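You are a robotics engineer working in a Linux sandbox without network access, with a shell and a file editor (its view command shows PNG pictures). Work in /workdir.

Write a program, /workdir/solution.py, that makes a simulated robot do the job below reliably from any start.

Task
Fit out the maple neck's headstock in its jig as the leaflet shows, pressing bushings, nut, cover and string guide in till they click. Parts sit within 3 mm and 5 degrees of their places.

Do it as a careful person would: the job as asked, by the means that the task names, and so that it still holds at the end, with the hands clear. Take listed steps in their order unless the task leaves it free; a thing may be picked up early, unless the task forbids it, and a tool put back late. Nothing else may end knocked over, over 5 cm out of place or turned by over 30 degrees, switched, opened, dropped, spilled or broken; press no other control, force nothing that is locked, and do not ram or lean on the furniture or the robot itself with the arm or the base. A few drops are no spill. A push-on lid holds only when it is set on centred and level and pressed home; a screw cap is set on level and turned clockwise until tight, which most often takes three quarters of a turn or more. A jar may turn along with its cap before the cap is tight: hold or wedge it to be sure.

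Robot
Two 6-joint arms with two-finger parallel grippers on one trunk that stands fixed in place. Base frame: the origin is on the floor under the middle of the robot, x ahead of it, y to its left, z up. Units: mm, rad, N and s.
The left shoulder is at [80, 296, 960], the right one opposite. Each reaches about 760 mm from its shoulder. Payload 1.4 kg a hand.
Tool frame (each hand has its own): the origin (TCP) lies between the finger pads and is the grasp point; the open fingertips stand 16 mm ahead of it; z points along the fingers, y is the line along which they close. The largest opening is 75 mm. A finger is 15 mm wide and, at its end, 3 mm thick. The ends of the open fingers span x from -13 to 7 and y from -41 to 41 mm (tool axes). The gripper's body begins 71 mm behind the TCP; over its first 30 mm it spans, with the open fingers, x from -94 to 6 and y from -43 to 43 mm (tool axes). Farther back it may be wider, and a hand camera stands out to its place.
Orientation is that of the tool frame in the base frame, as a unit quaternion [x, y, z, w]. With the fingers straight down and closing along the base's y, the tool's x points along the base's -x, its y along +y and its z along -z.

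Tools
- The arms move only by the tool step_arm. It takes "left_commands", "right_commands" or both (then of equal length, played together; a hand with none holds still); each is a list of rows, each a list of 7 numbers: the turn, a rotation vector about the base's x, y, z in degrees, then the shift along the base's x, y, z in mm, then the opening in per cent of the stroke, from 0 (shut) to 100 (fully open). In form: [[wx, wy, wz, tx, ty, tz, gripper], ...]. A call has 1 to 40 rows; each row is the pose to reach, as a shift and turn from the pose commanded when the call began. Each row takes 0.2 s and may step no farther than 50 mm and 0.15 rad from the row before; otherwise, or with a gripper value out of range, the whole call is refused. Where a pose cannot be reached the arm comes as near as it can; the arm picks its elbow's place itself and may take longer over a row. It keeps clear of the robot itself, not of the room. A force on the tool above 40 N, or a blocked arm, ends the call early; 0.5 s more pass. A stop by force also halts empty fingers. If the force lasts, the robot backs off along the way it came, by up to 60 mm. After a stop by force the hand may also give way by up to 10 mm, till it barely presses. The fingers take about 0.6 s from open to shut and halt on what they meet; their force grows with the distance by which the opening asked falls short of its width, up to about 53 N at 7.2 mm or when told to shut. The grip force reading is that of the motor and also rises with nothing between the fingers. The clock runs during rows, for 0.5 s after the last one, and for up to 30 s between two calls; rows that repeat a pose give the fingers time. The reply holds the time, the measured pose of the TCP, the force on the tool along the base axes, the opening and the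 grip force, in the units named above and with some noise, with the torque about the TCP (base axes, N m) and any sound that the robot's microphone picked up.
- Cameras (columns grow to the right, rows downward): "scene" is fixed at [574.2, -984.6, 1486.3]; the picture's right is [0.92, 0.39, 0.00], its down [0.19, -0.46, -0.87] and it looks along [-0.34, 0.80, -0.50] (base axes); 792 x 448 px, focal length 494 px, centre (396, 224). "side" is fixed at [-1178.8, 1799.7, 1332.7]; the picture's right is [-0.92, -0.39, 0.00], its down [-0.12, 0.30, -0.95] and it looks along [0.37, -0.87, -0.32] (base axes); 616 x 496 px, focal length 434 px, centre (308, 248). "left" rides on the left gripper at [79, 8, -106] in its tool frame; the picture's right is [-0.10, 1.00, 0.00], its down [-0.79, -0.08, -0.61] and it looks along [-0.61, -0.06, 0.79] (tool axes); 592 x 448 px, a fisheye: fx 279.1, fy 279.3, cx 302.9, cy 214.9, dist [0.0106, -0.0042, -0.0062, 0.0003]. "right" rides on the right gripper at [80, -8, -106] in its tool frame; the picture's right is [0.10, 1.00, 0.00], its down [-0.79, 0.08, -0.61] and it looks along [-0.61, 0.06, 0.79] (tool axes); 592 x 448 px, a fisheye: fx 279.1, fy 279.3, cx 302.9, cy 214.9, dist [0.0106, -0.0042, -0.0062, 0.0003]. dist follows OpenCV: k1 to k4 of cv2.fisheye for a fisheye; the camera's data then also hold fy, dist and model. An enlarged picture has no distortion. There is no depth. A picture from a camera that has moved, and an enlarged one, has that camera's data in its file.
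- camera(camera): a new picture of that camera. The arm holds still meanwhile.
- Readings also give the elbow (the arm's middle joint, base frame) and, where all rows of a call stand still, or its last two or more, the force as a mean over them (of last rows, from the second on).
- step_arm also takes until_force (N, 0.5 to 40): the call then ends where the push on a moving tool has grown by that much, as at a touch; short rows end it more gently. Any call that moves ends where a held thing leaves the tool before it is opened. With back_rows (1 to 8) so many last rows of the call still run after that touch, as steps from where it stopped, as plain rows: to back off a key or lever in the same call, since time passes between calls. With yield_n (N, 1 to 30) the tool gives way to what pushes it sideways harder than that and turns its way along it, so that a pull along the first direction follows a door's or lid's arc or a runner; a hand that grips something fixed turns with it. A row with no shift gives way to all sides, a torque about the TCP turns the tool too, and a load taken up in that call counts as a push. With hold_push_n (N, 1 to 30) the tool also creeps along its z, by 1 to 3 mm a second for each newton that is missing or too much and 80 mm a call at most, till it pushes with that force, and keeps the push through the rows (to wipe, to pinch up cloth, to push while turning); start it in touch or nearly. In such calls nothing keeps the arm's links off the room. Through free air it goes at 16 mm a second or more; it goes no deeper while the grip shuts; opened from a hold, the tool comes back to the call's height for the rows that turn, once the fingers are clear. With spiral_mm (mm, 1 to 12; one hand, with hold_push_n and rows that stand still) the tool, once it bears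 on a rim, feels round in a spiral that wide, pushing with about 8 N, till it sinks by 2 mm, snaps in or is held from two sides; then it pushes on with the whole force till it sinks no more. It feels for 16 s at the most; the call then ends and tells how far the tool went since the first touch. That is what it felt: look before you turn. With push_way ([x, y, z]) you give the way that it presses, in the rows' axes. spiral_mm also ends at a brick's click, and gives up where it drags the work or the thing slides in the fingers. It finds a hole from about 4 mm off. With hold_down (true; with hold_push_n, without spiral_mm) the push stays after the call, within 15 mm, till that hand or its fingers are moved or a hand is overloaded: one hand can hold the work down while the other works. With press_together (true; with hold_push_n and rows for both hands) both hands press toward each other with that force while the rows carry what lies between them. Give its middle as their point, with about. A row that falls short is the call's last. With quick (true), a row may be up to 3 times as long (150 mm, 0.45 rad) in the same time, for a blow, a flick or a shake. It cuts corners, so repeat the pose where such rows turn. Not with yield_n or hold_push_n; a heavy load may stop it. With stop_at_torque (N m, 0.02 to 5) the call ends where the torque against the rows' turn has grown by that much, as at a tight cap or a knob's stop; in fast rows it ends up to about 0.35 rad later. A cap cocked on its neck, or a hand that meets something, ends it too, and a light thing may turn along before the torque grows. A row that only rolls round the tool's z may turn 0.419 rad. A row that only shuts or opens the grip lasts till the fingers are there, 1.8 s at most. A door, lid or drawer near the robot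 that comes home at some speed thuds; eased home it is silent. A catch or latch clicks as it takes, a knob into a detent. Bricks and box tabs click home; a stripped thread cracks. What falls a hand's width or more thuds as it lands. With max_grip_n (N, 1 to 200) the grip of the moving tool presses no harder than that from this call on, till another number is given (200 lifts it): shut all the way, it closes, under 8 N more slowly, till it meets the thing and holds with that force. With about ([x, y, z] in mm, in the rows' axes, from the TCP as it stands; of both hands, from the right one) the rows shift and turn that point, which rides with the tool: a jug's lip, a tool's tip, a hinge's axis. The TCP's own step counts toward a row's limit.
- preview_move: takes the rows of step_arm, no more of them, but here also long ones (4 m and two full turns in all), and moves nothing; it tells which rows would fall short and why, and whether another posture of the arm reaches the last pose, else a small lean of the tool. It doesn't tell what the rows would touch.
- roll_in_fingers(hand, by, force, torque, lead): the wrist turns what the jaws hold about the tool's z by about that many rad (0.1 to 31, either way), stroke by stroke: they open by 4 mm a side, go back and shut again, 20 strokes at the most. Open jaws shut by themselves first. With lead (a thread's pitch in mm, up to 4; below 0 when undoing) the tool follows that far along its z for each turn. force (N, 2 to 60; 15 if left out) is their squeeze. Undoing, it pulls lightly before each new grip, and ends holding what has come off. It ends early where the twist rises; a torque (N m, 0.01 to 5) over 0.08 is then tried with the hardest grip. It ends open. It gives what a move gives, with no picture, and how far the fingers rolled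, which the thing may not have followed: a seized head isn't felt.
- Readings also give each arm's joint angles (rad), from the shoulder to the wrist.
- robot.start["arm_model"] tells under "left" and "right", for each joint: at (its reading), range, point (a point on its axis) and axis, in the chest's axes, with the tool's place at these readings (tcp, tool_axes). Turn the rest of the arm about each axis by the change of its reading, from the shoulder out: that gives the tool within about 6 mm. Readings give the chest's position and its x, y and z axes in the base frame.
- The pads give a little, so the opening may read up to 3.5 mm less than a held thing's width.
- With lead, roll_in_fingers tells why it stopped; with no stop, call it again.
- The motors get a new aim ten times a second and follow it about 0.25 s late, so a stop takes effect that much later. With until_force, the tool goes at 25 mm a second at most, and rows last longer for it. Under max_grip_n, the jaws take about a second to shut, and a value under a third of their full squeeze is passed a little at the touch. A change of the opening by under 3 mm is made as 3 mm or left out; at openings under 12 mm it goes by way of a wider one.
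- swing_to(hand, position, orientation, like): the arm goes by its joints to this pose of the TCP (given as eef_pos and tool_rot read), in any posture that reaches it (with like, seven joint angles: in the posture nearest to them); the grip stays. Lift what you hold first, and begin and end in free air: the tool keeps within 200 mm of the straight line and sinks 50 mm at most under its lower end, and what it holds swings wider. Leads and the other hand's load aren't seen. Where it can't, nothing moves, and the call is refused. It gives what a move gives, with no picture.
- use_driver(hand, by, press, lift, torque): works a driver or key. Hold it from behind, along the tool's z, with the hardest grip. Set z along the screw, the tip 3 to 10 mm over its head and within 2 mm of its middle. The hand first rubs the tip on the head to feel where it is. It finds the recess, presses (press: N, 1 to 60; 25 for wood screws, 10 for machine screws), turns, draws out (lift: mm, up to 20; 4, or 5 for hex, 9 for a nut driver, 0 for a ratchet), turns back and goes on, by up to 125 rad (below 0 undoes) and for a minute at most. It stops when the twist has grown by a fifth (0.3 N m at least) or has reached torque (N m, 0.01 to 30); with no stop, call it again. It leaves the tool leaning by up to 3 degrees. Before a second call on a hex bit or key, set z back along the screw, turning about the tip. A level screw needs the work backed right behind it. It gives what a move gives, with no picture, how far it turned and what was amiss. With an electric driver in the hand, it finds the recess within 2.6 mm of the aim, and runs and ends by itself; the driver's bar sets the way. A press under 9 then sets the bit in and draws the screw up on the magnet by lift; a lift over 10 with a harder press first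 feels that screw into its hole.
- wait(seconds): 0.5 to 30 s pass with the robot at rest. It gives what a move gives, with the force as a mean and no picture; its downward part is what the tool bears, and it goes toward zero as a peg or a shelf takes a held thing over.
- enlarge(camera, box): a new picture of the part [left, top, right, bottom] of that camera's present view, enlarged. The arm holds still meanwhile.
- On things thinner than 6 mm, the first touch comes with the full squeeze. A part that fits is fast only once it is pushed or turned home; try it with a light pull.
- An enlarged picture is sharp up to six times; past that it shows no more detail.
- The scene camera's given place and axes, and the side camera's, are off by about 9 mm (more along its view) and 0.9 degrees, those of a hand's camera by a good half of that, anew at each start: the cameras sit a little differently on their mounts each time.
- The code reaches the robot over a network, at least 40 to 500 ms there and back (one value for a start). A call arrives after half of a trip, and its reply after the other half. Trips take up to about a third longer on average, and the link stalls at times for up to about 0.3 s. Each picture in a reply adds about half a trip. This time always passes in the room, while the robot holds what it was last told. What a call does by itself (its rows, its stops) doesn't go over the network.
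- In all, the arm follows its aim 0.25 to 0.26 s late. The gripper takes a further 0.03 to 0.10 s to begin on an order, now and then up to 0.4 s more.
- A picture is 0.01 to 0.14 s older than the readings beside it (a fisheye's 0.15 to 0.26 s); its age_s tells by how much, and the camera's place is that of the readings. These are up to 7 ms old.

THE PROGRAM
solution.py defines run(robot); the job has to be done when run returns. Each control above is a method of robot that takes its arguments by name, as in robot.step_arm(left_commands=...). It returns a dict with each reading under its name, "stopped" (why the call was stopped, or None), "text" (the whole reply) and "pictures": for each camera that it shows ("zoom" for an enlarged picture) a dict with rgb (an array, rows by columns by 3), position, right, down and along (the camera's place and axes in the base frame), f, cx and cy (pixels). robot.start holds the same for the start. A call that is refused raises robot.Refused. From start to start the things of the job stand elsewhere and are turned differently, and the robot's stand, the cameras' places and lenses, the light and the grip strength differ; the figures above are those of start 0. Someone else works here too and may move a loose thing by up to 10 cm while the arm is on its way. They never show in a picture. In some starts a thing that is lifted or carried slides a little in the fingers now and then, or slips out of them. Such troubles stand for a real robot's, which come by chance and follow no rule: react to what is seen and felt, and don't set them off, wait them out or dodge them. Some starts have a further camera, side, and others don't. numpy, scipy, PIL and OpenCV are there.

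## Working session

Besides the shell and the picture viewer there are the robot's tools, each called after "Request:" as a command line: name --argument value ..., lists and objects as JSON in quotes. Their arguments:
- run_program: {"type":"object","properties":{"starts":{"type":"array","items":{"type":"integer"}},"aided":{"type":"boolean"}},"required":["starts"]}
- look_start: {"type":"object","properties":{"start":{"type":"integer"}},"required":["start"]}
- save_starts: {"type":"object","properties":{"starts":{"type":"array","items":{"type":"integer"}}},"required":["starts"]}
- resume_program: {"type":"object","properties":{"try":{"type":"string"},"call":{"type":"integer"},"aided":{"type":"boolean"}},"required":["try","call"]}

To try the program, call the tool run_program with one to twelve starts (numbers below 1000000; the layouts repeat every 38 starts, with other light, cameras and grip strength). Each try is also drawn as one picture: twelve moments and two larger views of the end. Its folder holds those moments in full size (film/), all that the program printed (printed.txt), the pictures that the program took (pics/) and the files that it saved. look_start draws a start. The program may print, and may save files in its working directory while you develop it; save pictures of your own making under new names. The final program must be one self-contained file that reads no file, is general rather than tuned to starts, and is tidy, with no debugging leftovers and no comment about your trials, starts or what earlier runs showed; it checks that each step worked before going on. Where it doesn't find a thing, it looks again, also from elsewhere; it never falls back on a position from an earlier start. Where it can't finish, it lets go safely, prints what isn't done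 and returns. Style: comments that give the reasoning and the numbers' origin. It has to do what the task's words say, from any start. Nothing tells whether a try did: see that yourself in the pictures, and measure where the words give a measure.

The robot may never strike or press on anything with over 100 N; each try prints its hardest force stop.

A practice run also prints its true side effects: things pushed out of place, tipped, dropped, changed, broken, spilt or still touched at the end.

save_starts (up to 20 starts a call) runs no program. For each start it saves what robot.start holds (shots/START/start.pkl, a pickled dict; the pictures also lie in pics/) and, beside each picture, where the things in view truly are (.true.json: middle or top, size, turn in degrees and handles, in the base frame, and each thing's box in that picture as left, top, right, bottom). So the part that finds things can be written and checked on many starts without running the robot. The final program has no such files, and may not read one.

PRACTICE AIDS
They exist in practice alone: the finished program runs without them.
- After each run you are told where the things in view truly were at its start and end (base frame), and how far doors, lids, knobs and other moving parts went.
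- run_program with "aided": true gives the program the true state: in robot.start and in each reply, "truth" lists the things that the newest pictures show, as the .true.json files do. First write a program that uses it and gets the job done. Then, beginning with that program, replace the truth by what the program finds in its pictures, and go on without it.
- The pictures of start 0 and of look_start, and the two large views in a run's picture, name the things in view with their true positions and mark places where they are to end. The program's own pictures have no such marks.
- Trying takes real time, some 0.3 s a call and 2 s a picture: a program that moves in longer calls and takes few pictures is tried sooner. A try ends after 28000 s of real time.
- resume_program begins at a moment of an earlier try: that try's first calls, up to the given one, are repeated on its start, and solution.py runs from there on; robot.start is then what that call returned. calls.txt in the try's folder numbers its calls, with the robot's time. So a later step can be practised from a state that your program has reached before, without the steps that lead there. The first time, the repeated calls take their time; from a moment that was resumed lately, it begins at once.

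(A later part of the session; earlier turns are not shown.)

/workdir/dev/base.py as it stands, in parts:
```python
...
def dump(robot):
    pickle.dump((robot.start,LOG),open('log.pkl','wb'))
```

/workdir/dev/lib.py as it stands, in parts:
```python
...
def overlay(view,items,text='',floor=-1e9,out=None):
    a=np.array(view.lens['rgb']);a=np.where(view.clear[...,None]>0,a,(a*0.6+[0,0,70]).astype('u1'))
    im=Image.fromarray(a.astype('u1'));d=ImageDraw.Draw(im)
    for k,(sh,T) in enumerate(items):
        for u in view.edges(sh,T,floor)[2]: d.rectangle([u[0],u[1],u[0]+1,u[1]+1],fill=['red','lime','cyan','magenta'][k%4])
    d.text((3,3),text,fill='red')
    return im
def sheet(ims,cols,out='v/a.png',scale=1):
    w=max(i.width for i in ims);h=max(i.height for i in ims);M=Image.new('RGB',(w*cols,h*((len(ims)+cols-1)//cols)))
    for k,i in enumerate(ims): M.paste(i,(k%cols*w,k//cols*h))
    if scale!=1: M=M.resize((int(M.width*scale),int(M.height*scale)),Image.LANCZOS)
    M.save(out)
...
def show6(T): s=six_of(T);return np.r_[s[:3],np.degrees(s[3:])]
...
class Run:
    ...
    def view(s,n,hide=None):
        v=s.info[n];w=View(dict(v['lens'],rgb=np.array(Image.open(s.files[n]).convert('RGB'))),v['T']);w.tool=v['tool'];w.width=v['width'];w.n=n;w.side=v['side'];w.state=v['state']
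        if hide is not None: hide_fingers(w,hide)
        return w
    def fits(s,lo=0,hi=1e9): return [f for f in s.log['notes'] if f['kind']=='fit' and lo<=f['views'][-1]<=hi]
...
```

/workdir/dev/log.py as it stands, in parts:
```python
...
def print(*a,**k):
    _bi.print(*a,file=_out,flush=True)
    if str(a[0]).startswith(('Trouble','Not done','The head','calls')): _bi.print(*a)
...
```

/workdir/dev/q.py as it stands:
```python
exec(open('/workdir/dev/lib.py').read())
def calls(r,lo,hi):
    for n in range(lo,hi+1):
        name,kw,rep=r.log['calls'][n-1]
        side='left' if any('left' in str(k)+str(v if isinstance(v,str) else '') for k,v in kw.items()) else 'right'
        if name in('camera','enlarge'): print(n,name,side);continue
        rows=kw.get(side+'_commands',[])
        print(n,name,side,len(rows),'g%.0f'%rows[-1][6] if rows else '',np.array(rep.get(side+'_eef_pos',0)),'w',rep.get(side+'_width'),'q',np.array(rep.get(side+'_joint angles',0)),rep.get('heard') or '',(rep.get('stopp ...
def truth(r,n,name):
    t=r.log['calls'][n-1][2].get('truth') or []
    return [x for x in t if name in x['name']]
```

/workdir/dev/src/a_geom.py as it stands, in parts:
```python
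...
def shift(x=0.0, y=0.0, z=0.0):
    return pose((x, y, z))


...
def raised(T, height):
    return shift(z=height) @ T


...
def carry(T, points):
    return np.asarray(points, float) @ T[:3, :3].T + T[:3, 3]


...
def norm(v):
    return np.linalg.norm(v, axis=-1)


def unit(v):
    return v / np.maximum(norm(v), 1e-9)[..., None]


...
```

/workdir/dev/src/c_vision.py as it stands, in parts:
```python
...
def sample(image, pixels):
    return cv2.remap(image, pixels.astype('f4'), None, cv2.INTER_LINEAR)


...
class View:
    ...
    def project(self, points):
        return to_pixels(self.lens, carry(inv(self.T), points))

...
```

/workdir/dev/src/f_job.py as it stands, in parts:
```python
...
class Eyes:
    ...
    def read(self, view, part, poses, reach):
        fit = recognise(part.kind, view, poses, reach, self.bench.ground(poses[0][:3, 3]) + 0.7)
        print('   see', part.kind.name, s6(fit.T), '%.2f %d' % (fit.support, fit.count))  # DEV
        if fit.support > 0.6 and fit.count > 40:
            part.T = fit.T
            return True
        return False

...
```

View /workdir/v/a.png

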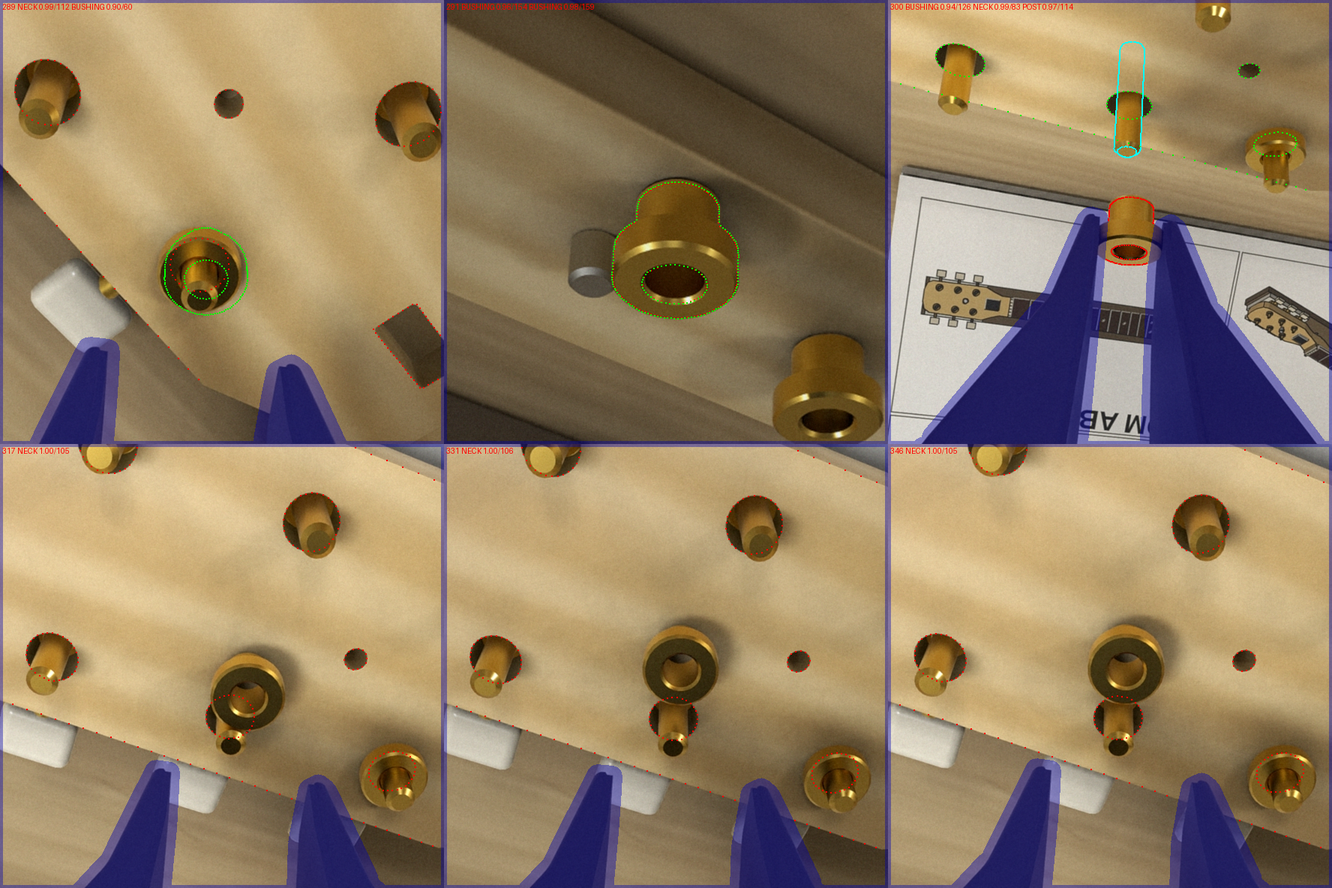

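```bash
cd /workdir && python3 - <<'E'
exec(open('/workdir/dev/q.py').read())
ims=[]
for d,shape,lo,k in (('runs/047_start4','BUSHING',545,2),('runs/047_start10','COVER',650,4)):
    r=Run(d)
    seen=[]
    for f in r.fits(lo):
        n=f['views'][-1]
        if f['shape']==shape and norm(f['T'][:2,3]-(355,-15))<30 and n not in seen: seen.append(n)
    for n in seen[:k]:
        f=r.fits(n,n)[-1];ims.append(overlay(r.view(n,1.5),[(globals()[shape],f['T'])],'%d %.2f'%(n,f['support'])))
sheet(ims,3,scale=.75)
E
```

```text
(no output)
```

View /workdir/v/a.png

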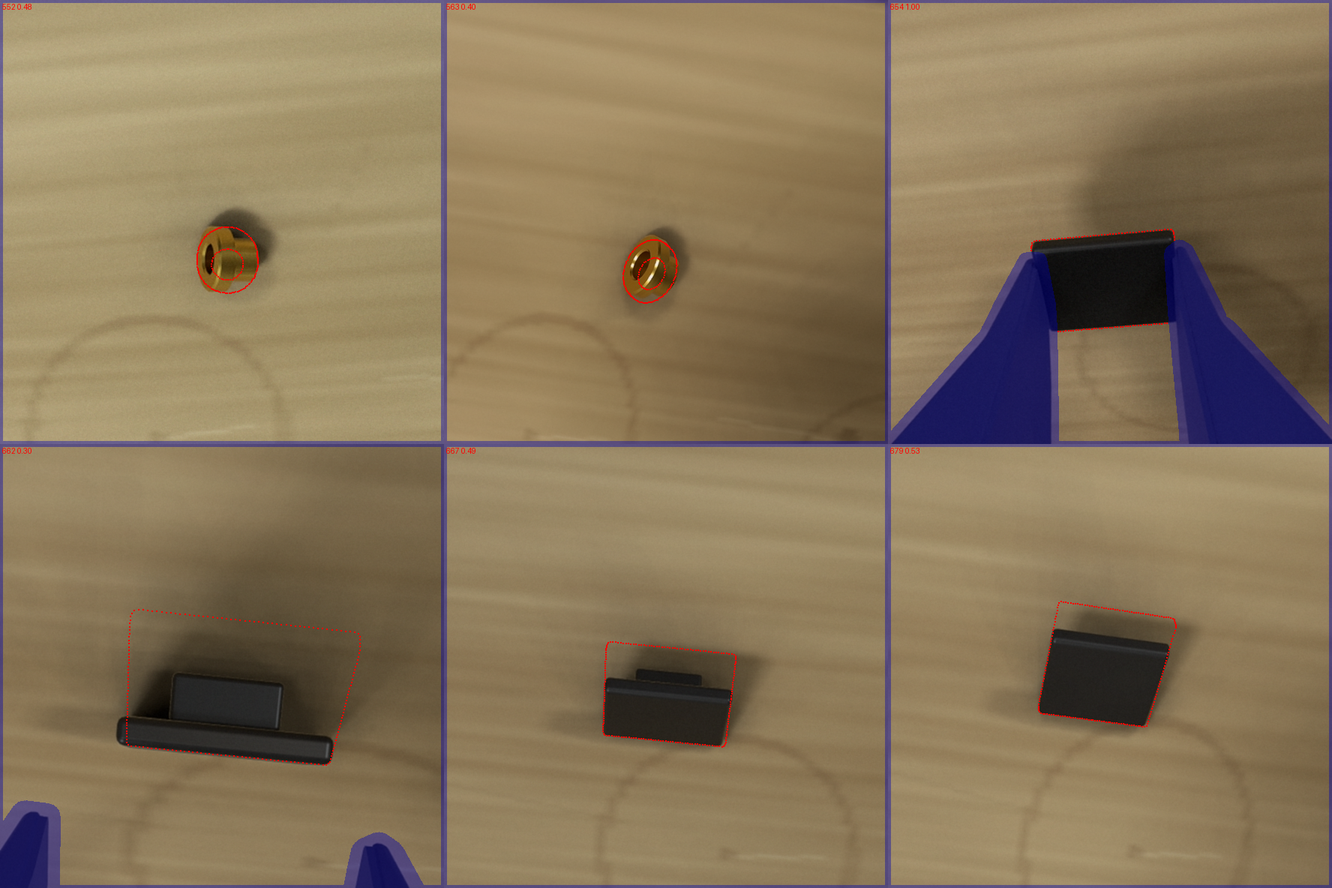

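```bash
cd /workdir && python3 - <<'E'
exec(open('/workdir/dev/q.py').read())
r=Run('runs/047_start5')
calls(r,133,143);print();calls(r,168,183)
m=r.log['start']['arm_model']['right'];print(np.array(m['range']).T)
print(r.log['calls'][175][2]['text'][:500])
print(np.array(r.log['calls'][175][1]['right_commands']))
E
```

```text
133 step_arm right 5 g21 [ 396.2 -176.1  798.8] w 15.7 q [ 0.4   0.6   0.    1.77  0.72  1.52 -0.63]  
134 step_arm right 6 g21 [ 395.8 -174.8  777.8] w 15.7 q [ 0.41  0.65  0.    1.79  0.65  1.52 -0.63]  
135 step_arm right 1 g0 [ 395.7 -174.9  777.7] w 4.6 q [ 0.41  0.65  0.    1.79  0.65  1.52 -0.63]  
136 step_arm right 7 g0 [ 396.4 -174.1  793.8] w 4.6 q [ 0.41  0.62  0.    1.78  0.7   1.53 -0.63]  
137 step_arm right 25 g0 [ 503.8 -213.8  810.7] w 4.6 q [0.17 0.95 0.   1.11 1.04 1.62 0.43]  
138 enlarge right
139 step_arm right 5 g0 [ 506.6 -212.1  806.5] w 4.6 q [0.19 0.95 0.   1.12 1.   1.67 0.45]  
140 step_arm right 5 g0 [ 507.4 -213.3  806.6] w 4.6 q [0.19 0.95 0.   1.12 1.   1.67 0.45]  
141 step_arm right 5 g0 [ 505.  -213.5  806.3] w 4.6 q [0.19 0.94 0.   1.14 0.99 1.67 0.44]  
142 step_arm right 5 g0 [ 505.4 -213.3  806.3] w 4.6 q [0.19 0.94 0.   1.13 1.   1.67 0.44]  
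143 step_arm right 5 g0 [ 506.6 -213.5  806.4] w 4.6 q [0.18 0.94 0.   1.13 1.   1.67 0.44]  

168 step_arm right 5 g0 [ 507.  -213.1  808.5] w 4.6 q [0.17 1.08 0.   0.87 1.22 1.63 0.45]  
169 step_arm right 5 g0 [ 505.4 -214.5  807.2] w 4.6 q [0.17 1.07 0.   0.89 1.21 1.63 0.45]  
170 step_arm right 4 g0 [ 505.1 -213.3  805.7] w 4.6 q [0.17 1.08 0.   0.88 1.22 1.64 0.45]  
171 step_arm right 5 g0 [ 501.7 -209.4  803. ] w 4.6 q [0.18 1.07 0.   0.91 1.2  1.64 0.46]  
172 step_arm right 6 g0 [ 505.5 -215.5  801. ] w 4.6 q [0.13 1.25 0.   0.59 1.42 1.53 0.41]  
173 step_arm right 4 g0 [ 506.8 -216.5  800.2] w 4.6 q [0.13 1.26 0.   0.59 1.42 1.53 0.41]  
174 step_arm right 2 g0 [ 505.6 -214.4  801.8] w 4.6 q [0.13 1.25 0.   0.59 1.42 1.53 0.41]  
175 step_arm right 1 g21 [ 505.3 -214.7  801.8] w 15.7 q [0.13 1.25 0.   0.59 1.42 1.53 0.41]  
176 step_arm right 9 g21 [ 499.4 -216.5  820.8] w 15.7 q [0.13 1.25 0.   0.53 1.51 1.52 0.41]  
177 swing_to right 0  [ 500.4 -216.4  821.7] w 15.7 q [0.13 1.27 0.   0.48 1.54 1.52 0.41]  
178 swing_to left 0  [307.3 392.7 956.6] w 75.1 q [-0.33  0.1   0.    1.8   1.2   1.54 -0.29]  
179 step_arm right 7 g21 [ 495.3 -217.1  817.9] w 15.7 q [0.13 1.26 0.   0.54 1.52 1.52 0.4 ]  
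180 swing_to right 0  [ 496.6 -216.8  822.8] w 15.7 q [0.13 1.25 0.   0.53 1.52 1.52 0.41]  
181 swing_to left 0  [307.  392.1 958.4] w 75.1 q [-0.33  0.09  0.    1.8   1.2   1.54 -0.29]  
182 step_arm right 19 g21 [ 493.1 -217.7  826.2] w 15.7 q [0.13 1.23 0.   0.55 1.53 1.51 0.4 ]  
183 swing_to right 0  [ 493.8 -216.7  825.8] w 15.7 q [0.13 1.23 0.   0.56 1.52 1.52 0.4 ]  
[[-2.58 -1.54  0.    0.03 -1.54  0.03 -2.06]
 [ 3.02  2.06  0.    3.05  1.54  3.11  2.06]]
time_s: 318.9
left_eef_pos: [307.7, 392.9, 954.4]
left_tool_rot: [-0.017, 1.0, -0.008, 0.017]
left_contact_force: [0.2, 0.0, -0.9]
left_moment: [-0.03, -0.04, 0.04]
left_width: 75.1
left_grasp_force: 0.1
left_joint angles: [-0.328, 0.112, 0.0, 1.805, 1.199, 1.545, -0.293]
left_elbow: [107.0, 316.0, 1221.9]
right_eef_pos: [499.4, -216.5, 820.8]
right_tool_rot: [0.137, 0.987, 0.003, -0.08]
right_contact_force: [4.8, 1.5, -1.8]
right_moment: [-0.03, -0.03, 0.0]
right_width: 15.7
right_grasp_force: 
[[ 0.91 -1.27  0.22  2.68  1.82 22.48 21.07]
 [ 0.91 -1.27  0.22  2.39  1.72 29.56 21.07]
 [ 0.6   1.09  0.21 -3.34  0.91 18.67 21.07]
 [ 0.6   1.09  0.21 -3.37  0.85 25.74 21.07]
 [ 0.6   1.09  0.21 -3.44  0.77 32.8  21.07]
 [ 0.6   1.09  0.21 -3.62  0.69 39.83 21.07]
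 [ 0.6   1.09  0.21 -3.62  0.69 39.83 21.07]
 [ 0.6   1.09  0.21 -3.62  0.69 39.83 21.07]
 [ 0.6   1.09  0.21 -3.62  0.69 39.83 21.07]]
```

```bash
cd /workdir && cp -r dev/src dev/src_old6 && python3 - <<'E'
exec(open('/workdir/dev/q.py').read())
def rests_of(shape,round_):
    middle=np.average([s.points.mean(0) for s in shape.solids],0,[ConvexHull(s.points).volume for s in shape.solids])
    points=shape.points-middle
    downs=unit(np.unique(ConvexHull(points).equations[:,:3].round(3),axis=0))
    rocked=unit(downs[:,None]+0.05*np.vstack([np.eye(3),-np.eye(3)]))
    h=(downs@points.T).max(-1);m=(rocked@points.T).max(-1).min(-1)-h
    keep=[]
    for d,hh,mm in sorted(zip(downs.tolist(),h,m),key=lambda x:x[1]):
        if mm>-0.03 and not any((abs(np.arccos(d[2])-np.arccos(k[2]))<0.2) if round_ else np.dot(d,k)>0.98 for k in keep):
            keep.append(d);print('  ',np.array(d),'lean %.0f h %.1f m %.3f'%(np.degrees(np.arccos(-d[2])),hh,mm))
    print(middle,len(downs))
for k in (HEADS,BUSHINGS,NUTS,COVERS,GUIDES):
    print(k.name);rests_of(k.shape,k.round)
E
```

```text
machine head
   [-0.01 -1.    0.  ] lean 90 h 8.9 m -0.004
   [-0.01  1.    0.  ] lean 90 h 8.9 m -0.004
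   [-0.   -0.98  0.21] lean 102 h 9.0 m -0.017
   [-0.    0.98  0.21] lean 102 h 9.0 m -0.017
   [-0. -0. -1.] lean 0 h 9.5 m 0.000
   [-0.96  0.    0.28] lean 106 h 16.7 m 0.025
   [-1. -0. -0.] lean 90 h 16.8 m 0.000
   [-0.93 -0.21  0.32] lean 109 h 17.8 m 0.007
   [-0.93  0.21  0.32] lean 109 h 17.8 m 0.007
   [-0.83 -0.44  0.35] lean 110 h 18.1 m -0.021
   [-0.83  0.44  0.35] lean 110 h 18.1 m -0.021
   [ 0.65 -0.    0.76] lean 140 h 20.8 m 0.263
   [ 0.58 -0.31  0.75] lean 139 h 20.8 m 0.006
   [0.58 0.31 0.75] lean 139 h 20.8 m 0.006
[ 6.  -0.   9.5] 286
bushing
   [-0. -0.  1.] lean 180 h 4.4 m 0.000
   [-0.  0. -1.] lean 0 h 6.3 m 0.000
   [ 0.59  0.72 -0.36] lean 69 h 6.5 m 0.051
   [ 1.  -0.1 -0. ] lean 90 h 7.1 m -0.013
[-0.   -0.    6.31] 130
nut
   [-0. -1. -0.] lean 90 h 3.0 m 0.000
   [-0.  1. -0.] lean 90 h 3.0 m 0.000
   [-0.  0.  1.] lean 180 h 5.4 m 0.000
   [ 0.  0. -1.] lean 0 h 5.4 m 0.000
   [-1.  0. -0.] lean 90 h 21.5 m 0.000
   [ 1. -0. -0.] lean 90 h 21.5 m 0.000
   [-0.97  0.   -0.23] lean 77 h 22.0 m -0.028
   [-0.97  0.    0.23] lean 103 h 22.0 m -0.028
   [ 0.97 -0.   -0.23] lean 77 h 22.0 m -0.028
   [0.97 0.   0.23] lean 103 h 22.0 m -0.028
[ 0.  -0.   5.4] 246
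truss rod cover
   [0. 0. 1.] lean 180 h 3.3 m 0.000
   [-0. -0. -1.] lean 0 h 7.7 m 0.000
   [-0.69 -0.   -0.73] lean 43 h 8.2 m 0.074
   [ 0.69 -0.   -0.73] lean 43 h 8.2 m 0.074
   [-0.   -0.73 -0.68] lean 47 h 10.9 m -0.001
   [ 0.    0.73 -0.68] lean 47 h 10.9 m -0.001
   [-0.97 -0.    0.23] lean 103 h 12.3 m -0.013
   [0.97 0.   0.23] lean 103 h 12.3 m -0.013
[ 0.   -0.    7.71] 266
string guide
   [ 0. -0.  1.] lean 180 h 5.2 m 0.000
   [-0.95 -0.09 -0.28] lean 74 h 5.8 m 0.020
   [-0.1 -1.  -0. ] lean 90 h 6.0 m 0.003
   [-0.71 -0.07  0.71] lean 135 h 6.8 m 0.014
   [ 0. -0. -1.] lean 0 h 13.8 m 0.000
[-0.    0.   13.81] 98
```

```bash
cd /workdir && python3 - <<'E'
exec(open('/workdir/dev/q.py').read())
ims=[]
r=Run('runs/047_start38')
fs=[f for f in r.fits() if f['shape']=='HEAD' and f['support']<0.35 and f['count']>200 and f['T'][2,3]>760]
ns=sorted({f['views'][-1] for f in fs});print(ns)
for n in ns[:2]: ims.append(overlay(r.view(n,1.5),[(HEAD,[f for f in fs if f['views'][-1]==n][1]['T'])],str(n)))
r=Run('runs/047_start5')
ims.append(overlay(r.view(138,1.5),[(HEAD,[f for f in r.fits(138,138) if f['shape']=='HEAD'][-1]['T'])],'138'))
r=Run('runs/047_start7')
ns=sorted({f['views'][-1] for f in r.fits() if f['shape']=='NUT'});print(ns)
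for n in (ns[0],ns[1],ns[-1]): ims.append(Image.open(r.files[n]).convert('RGB'))
sheet(ims,3,scale=.75)
E
```

```text
[80, 81, 198]
[59, 592, 599, 608, 619, 631, 635]
```

View /workdir/v/a.png

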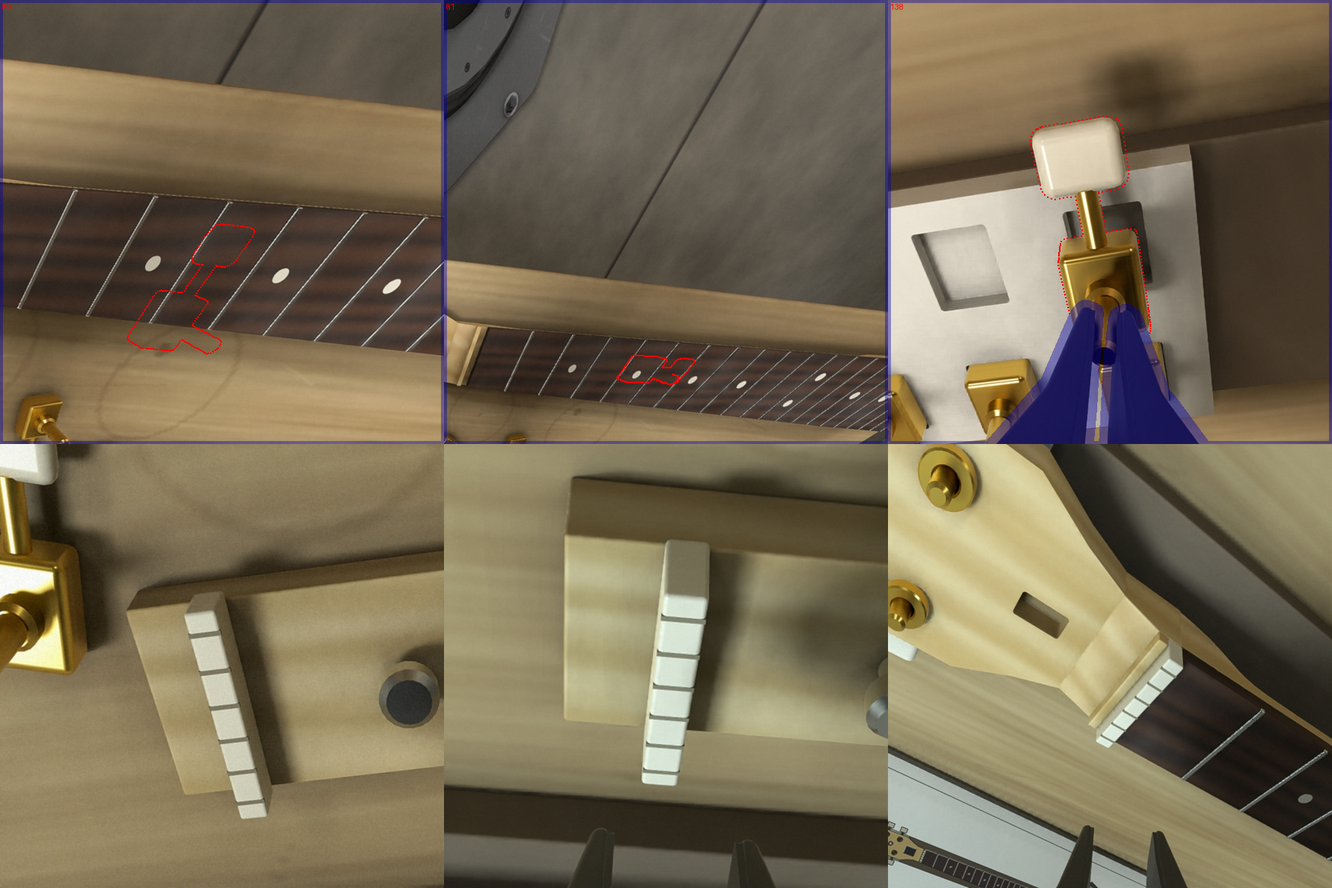

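```bash
cd /workdir && cat > dev/t.py <<'E'
exec(open('/workdir/dev/q.py').read())
K={'HEAD':HEADS,'BUSHING':BUSHINGS,'NUT':NUTS,'COVER':COVERS,'GUIDE':GUIDES}
rows=[]
for d in sorted(glob.glob('runs/047_*')):
    r=Run(d)
    for f in r.fits():
        if f['shape'] in K and len(f['a'])>=2 and tuple(f['a'][0][:3])==(2,2,0.15) and f['a'][1]==2.5:
            kind=K[f['shape']];view=r.view(f['views'][0],1.5);T=f['T0'];pinched=shift(z=kind.height);roll=0.001 if kind.round else 0.05
            def fit_from(start,spread):
                fit=Fit(kind.shape,[view],start,spread,2.5,frame=start@pinched)
                return Fit(kind.shape,[view],fit.T,spread,1.0,frame=fit.T@pinched)
            a=fit_from(T,(2,2,0.15,0.06,0.06,roll))
            b=max([fit_from(raised(T,-drop),(0.6,0.6,3,0.12,0.12,2*roll)) for drop in (0,3,6,9)],key=lambda x:x.support)
            o=lambda x:show6(inv(T@pinched)@x.T@pinched)
            rows.append((d[9:],f['views'][0],f['shape'],a.support,b.support,o(a),o(b),a.count,b.count))
pickle.dump(rows,open('dev/rows.pkl','wb'))
print(len(rows))
for x in rows:
    if x[4]-x[3]>0.03 or x[3]<0.75 or abs(x[6][2])>2.5: print(x[0],x[1],x[2],'%.2f %.2f'%(x[3],x[4]),x[5].round(1),x[6].round(1),x[7],x[8])
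for k in K: print(k,np.percentile([x[3] for x in rows if x[2]==k],[5,25,50]),np.percentile([x[6][2] for x in rows if x[2]==k],[5,25,50,75,95]))
E
python3 dev/t.py
```

```text
315
start1 211 HEAD 0.70 0.67 [ 0.9  0.3 -0.2  0.2  1.2  1.6] [-1.4  0.2 -2.4  0.1  2.6  1.5] 193 195
start1 473 BUSHING 0.92 0.96 [ 0.6 -0.7  0.1  1.1  2.2 -0. ] [-0.1  0.3  1.4  0.8  2.5 -0. ] 101 100
start10 187 HEAD 0.63 0.75 [ 1.5 -1.2 -0.1  1.9  2.1  0.3] [-0.   0.3 -0.8 -0.6  0.2 -0.7] 194 189
start11 496 BUSHING 0.82 0.86 [-0.2 -0.5 -0.  -0.  -0.7 -0. ] [-0.1  0.1 -0.6 -0.4 -0.9 -0. ] 101 101
start11 618 GUIDE 0.73 0.73 [ 0.5  0.2 -0.  -1.4  1.5  0. ] [ 0.5  0.2 -0.1 -1.5  1.5  0. ] 92 92
start17 145 HEAD 0.74 0.76 [ 0.1  0.1  0.  -0.2  0.5  0.3] [ 0.2  0.1  0.2 -0.3  0.4  0.3] 186 186
start17 168 HEAD 0.64 0.64 [-0.5  0.  -0.   0.6  0.6  1.6] [-0.5  0.   0.   0.6  0.6  1.6] 181 181
start38 115 HEAD 0.75 0.82 [ 0.9  0.3 -0.  -0.3  0.7  0. ] [ 1.1  0.3 -0.4 -0.3  0.2 -0.1] 161 162
start38 154 HEAD 0.71 0.73 [ 0.   0.4 -0.  -0.7 -0.5 -0.3] [-0.1  0.4 -0.1 -0.8 -0.5 -0.3] 187 188
start38 162 HEAD 0.67 0.66 [-0.7 -0.2  0.1 -0.4  0.3 -0.2] [ 0.7  0.4  1.5 -0.3 -0.2  0.1] 187 184
start38 198 HEAD 0.27 0.28 [-0.2  0.  -0.1 -0.2 -2.7 -4.8] [ 0.4  0.5 -1.5 -4.2 -1.2 -3.7] 208 218
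start38 215 HEAD 0.25 0.30 [-1.2  3.7 -0.  -1.4  3.3 -1.5] [ -0.1   0.4  -8.2   1.   -2.4 -11.6] 212 222
start4 108 HEAD 0.92 0.96 [-0.  -0.2 -0.2 -0.5  1.3 -1.5] [ 0.8  0.6 -1.4 -0.8  0.8 -1.8] 174 172
start4 183 HEAD 0.73 0.73 [-1.5 -0.3  0.1  0.5  1.2 -0.3] [ 0.1  0.3  2.1 -0.8  0.1  0. ] 186 185
start41 106 HEAD 0.75 0.86 [ 0.3  0.1  0.  -0.2  1.1  0.9] [ 1.2  0.6 -1.3 -0.7  0.1  0.7] 157 158
start5 120 HEAD 0.66 0.75 [ 0.1  1.3 -0.3  0.3  3.5  0.7] [ 0.4 -0.2 -2.5  1.4  1.8  1.2] 166 163
start5 138 HEAD 0.76 0.90 [ 1.8 -1.  -0.3  2.3  5.  -0.3] [ 1.  -0.7 -4.8  3.3  8.9  0.4] 182 178
start5 151 HEAD 0.88 0.90 [-0.2  0.1 -0.2  0.7  2.7  0.2] [-0.6  0.2 -3.5  1.   5.6  0.5] 177 181
start5 159 HEAD 0.88 0.88 [-0.   0.1 -0.2 -0.2  0.  -0. ] [-0.2  0.1 -3.3  0.3  2.8  0.3] 180 181
start5 315 HEAD 0.92 0.95 [-0.3 -0.4  0.4 -1.5 -0.4  1.1] [-0.1  0.1  0.9 -2.   0.2  0.7] 188 187
start5 435 HEAD 0.84 0.92 [-0.1 -0.3  0.  -0.3 -0.8  0.9] [-0.2  0.5  1.1 -0.5 -0.1  0.5] 188 188
start50 680 GUIDE 0.87 0.92 [-0.1 -0.1 -0.1  0.2 -0.1 -0. ] [ 0.4  0.6 -0.9  0.1 -0.1 -0. ] 107 108
start57 387 BUSHING 0.72 0.84 [-0.3  0.7 -0.  -1.1 -0.4 -0. ] [-0.   0.2  1.3 -0.6  0.3 -0. ] 108 107
start57 484 BUSHING 0.69 0.68 [-0.2  0.  -0.  -0.4 -0.6 -0. ] [-0.3  0.2 -0.3 -0.5 -0.7 -0. ] 104 104
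start7 138 HEAD 0.75 0.75 [ 0.2  0.4  0.  -1.1  0.9  0.3] [ 0.4  0.4  0.2 -1.   0.8  0.3] 182 182
start7 608 NUT 0.89 0.94 [ 0.   0.  -0.  -0.3 -0.1 -0.1] [ 0.2  0.4 -4.6 -1.5 14.2  1. ] 80 109
start8 686 BUSHING 0.76 0.82 [ 0.1 -0.2 -0.  -1.2 -0.6 -0. ] [ 0.2 -0.2  0.6 -1.3 -0.1  0. ] 104 104
HEAD [0.72 0.85 0.92] [-1.85 -0.57  0.14  0.41  1.03]
BUSHING [0.85 0.92 0.96] [-0.76 -0.1   0.36  0.75  1.46]
NUT [0.88 0.96 1.  ] [-2.84 -0.21 -0.02  0.43  1.23]
COVER [0.93 1.   1.  ] [-1.13 -0.71 -0.34  0.    1.19]
GUIDE [0.74 0.83 0.87] [-1.   -0.91 -0.72 -0.51  0.02]
```

```bash
cd /workdir && python3 - <<'E'
exec(open('/workdir/dev/q.py').read())
ims=[]
r=Run('runs/047_start38')
for n in [n for n in r.info if 190<=n<=216]:
    fs=[f for f in r.fits(n,n) if f['shape']=='HEAD'];ims.append(overlay(r.view(n,1.5),[(HEAD,fs[1]['T'])],str(n)))
sheet(ims,3,scale=.75)
# nut grooves
V=[]
for d in ('runs/047_start7','runs/047_start1','runs/047_start11'):
    r=Run(d)
    for n in sorted({f['views'][-1] for f in r.fits() if f['shape']=='NUT'})[1:3]:
        f=[f for f in r.fits(n,n) if f['shape']=='NUT'][-1];v=r.view(n,1.5)
        xs=np.arange(-21,21,0.05);P=np.c_[xs,0*xs,0*xs+10.8];g=np.mean([sample(v.rgb,v.project(carry(f['T'],P+(0,y,0)))[None])[0].mean(-1) for y in (-1,0,1)],0)
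        low=g<(np.median(g)+g[40:-40].min())/2;e=np.flatnonzero(np.diff(low.astype(int)));print(n,xs[e].round(1))
E
```

```text
Traceback (most recent call last):
  File "<stdin>", line 5, in <module>
IndexError: list index out of range
```

View /workdir/v/a.png

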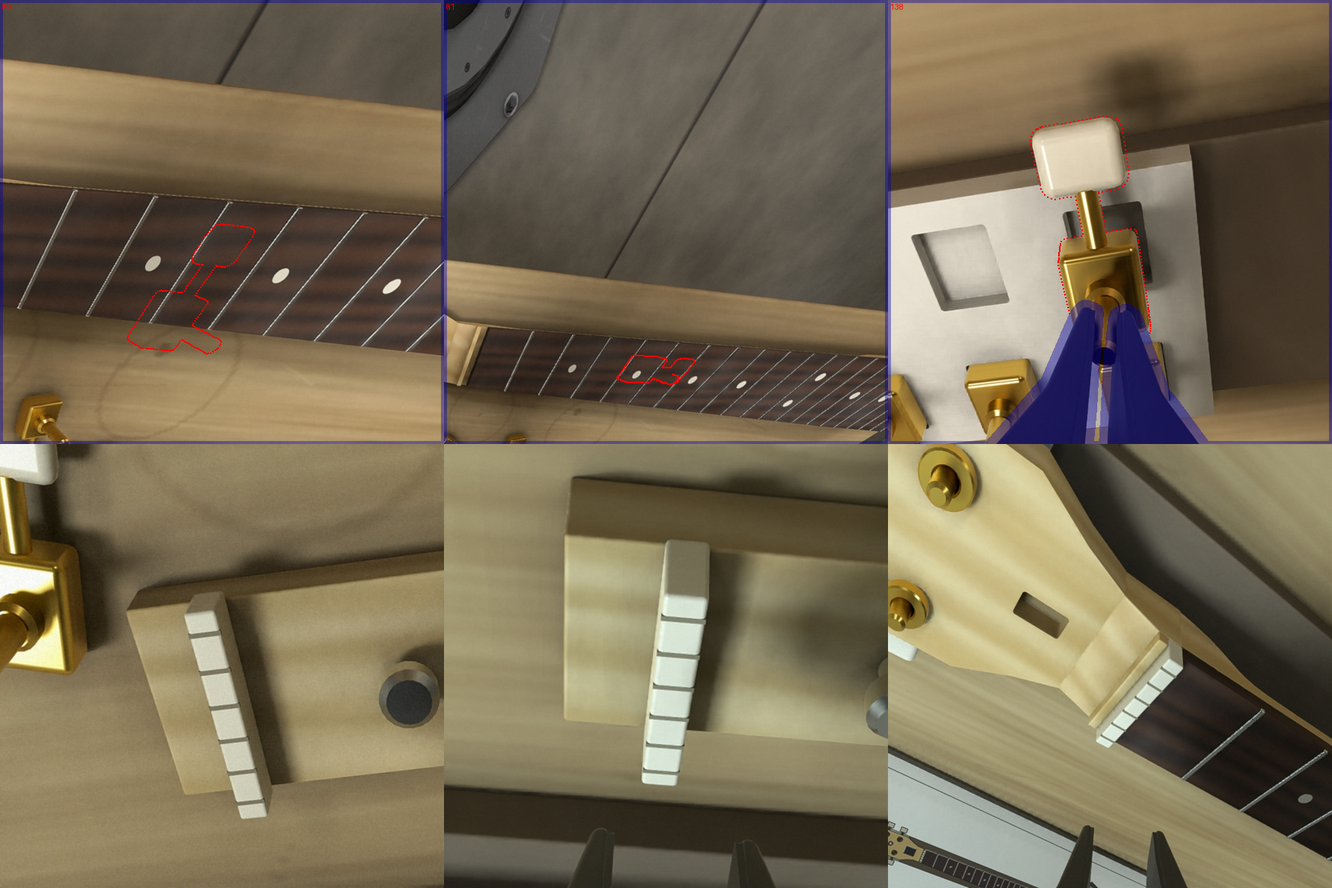

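```bash
cd /workdir && python3 - <<'E'
exec(open('/workdir/dev/q.py').read())
ims=[]
r=Run('runs/047_start38')
for n in [n for n in r.info if 191<=n<=216]:
    fs=[f for f in r.fits(n,n) if f['shape']=='HEAD']
    if len(fs)>1: ims.append(overlay(r.view(n,1.5),[(HEAD,fs[1]['T'])],str(n)))
sheet(ims,3,scale=.75)
for d in ('runs/047_start7','runs/047_start1','runs/047_start11'):
    r=Run(d)
    for n in sorted({f['views'][-1] for f in r.fits() if f['shape']=='NUT'})[1:3]:
        f=[f for f in r.fits(n,n) if f['shape']=='NUT'][-1];v=r.view(n,1.5)
        xs=np.arange(-21,21,0.05);P=np.c_[xs,0*xs,0*xs+10.8];g=np.mean([sample(v.rgb,v.project(carry(f['T'],P+(0,y,0)))[None])[0].mean(-1) for y in (-1,0,1)],0)
        low=g<(np.median(g)+g[40:-40].min())/2;e=np.flatnonzero(np.diff(low.astype(int)));print(n,xs[e].round(1))
E
```

```text
592 [-17.9 -17.  -10.9 -10.   -4.   -3.    3.    3.9  10.   10.9  16.9  17.9  20.9]
599 [-10.8  -9.9  -6.3   4.4]
572 [-17.8 -17.  -10.8 -10.   -3.9  -3.    3.1   4.   10.1  11.   17.1  18. ]
581 [-3.7  8.5 10.  11.1]
526 [-18.2 -17.3 -11.1 -10.3  -4.1  -3.2   3.    3.9  10.1  11.   17.2  18.1]
528 [-18.  -17.1 -11.  -10.1  -4.   -3.1   2.9   3.9   9.9  10.8  16.9  17.8]
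```

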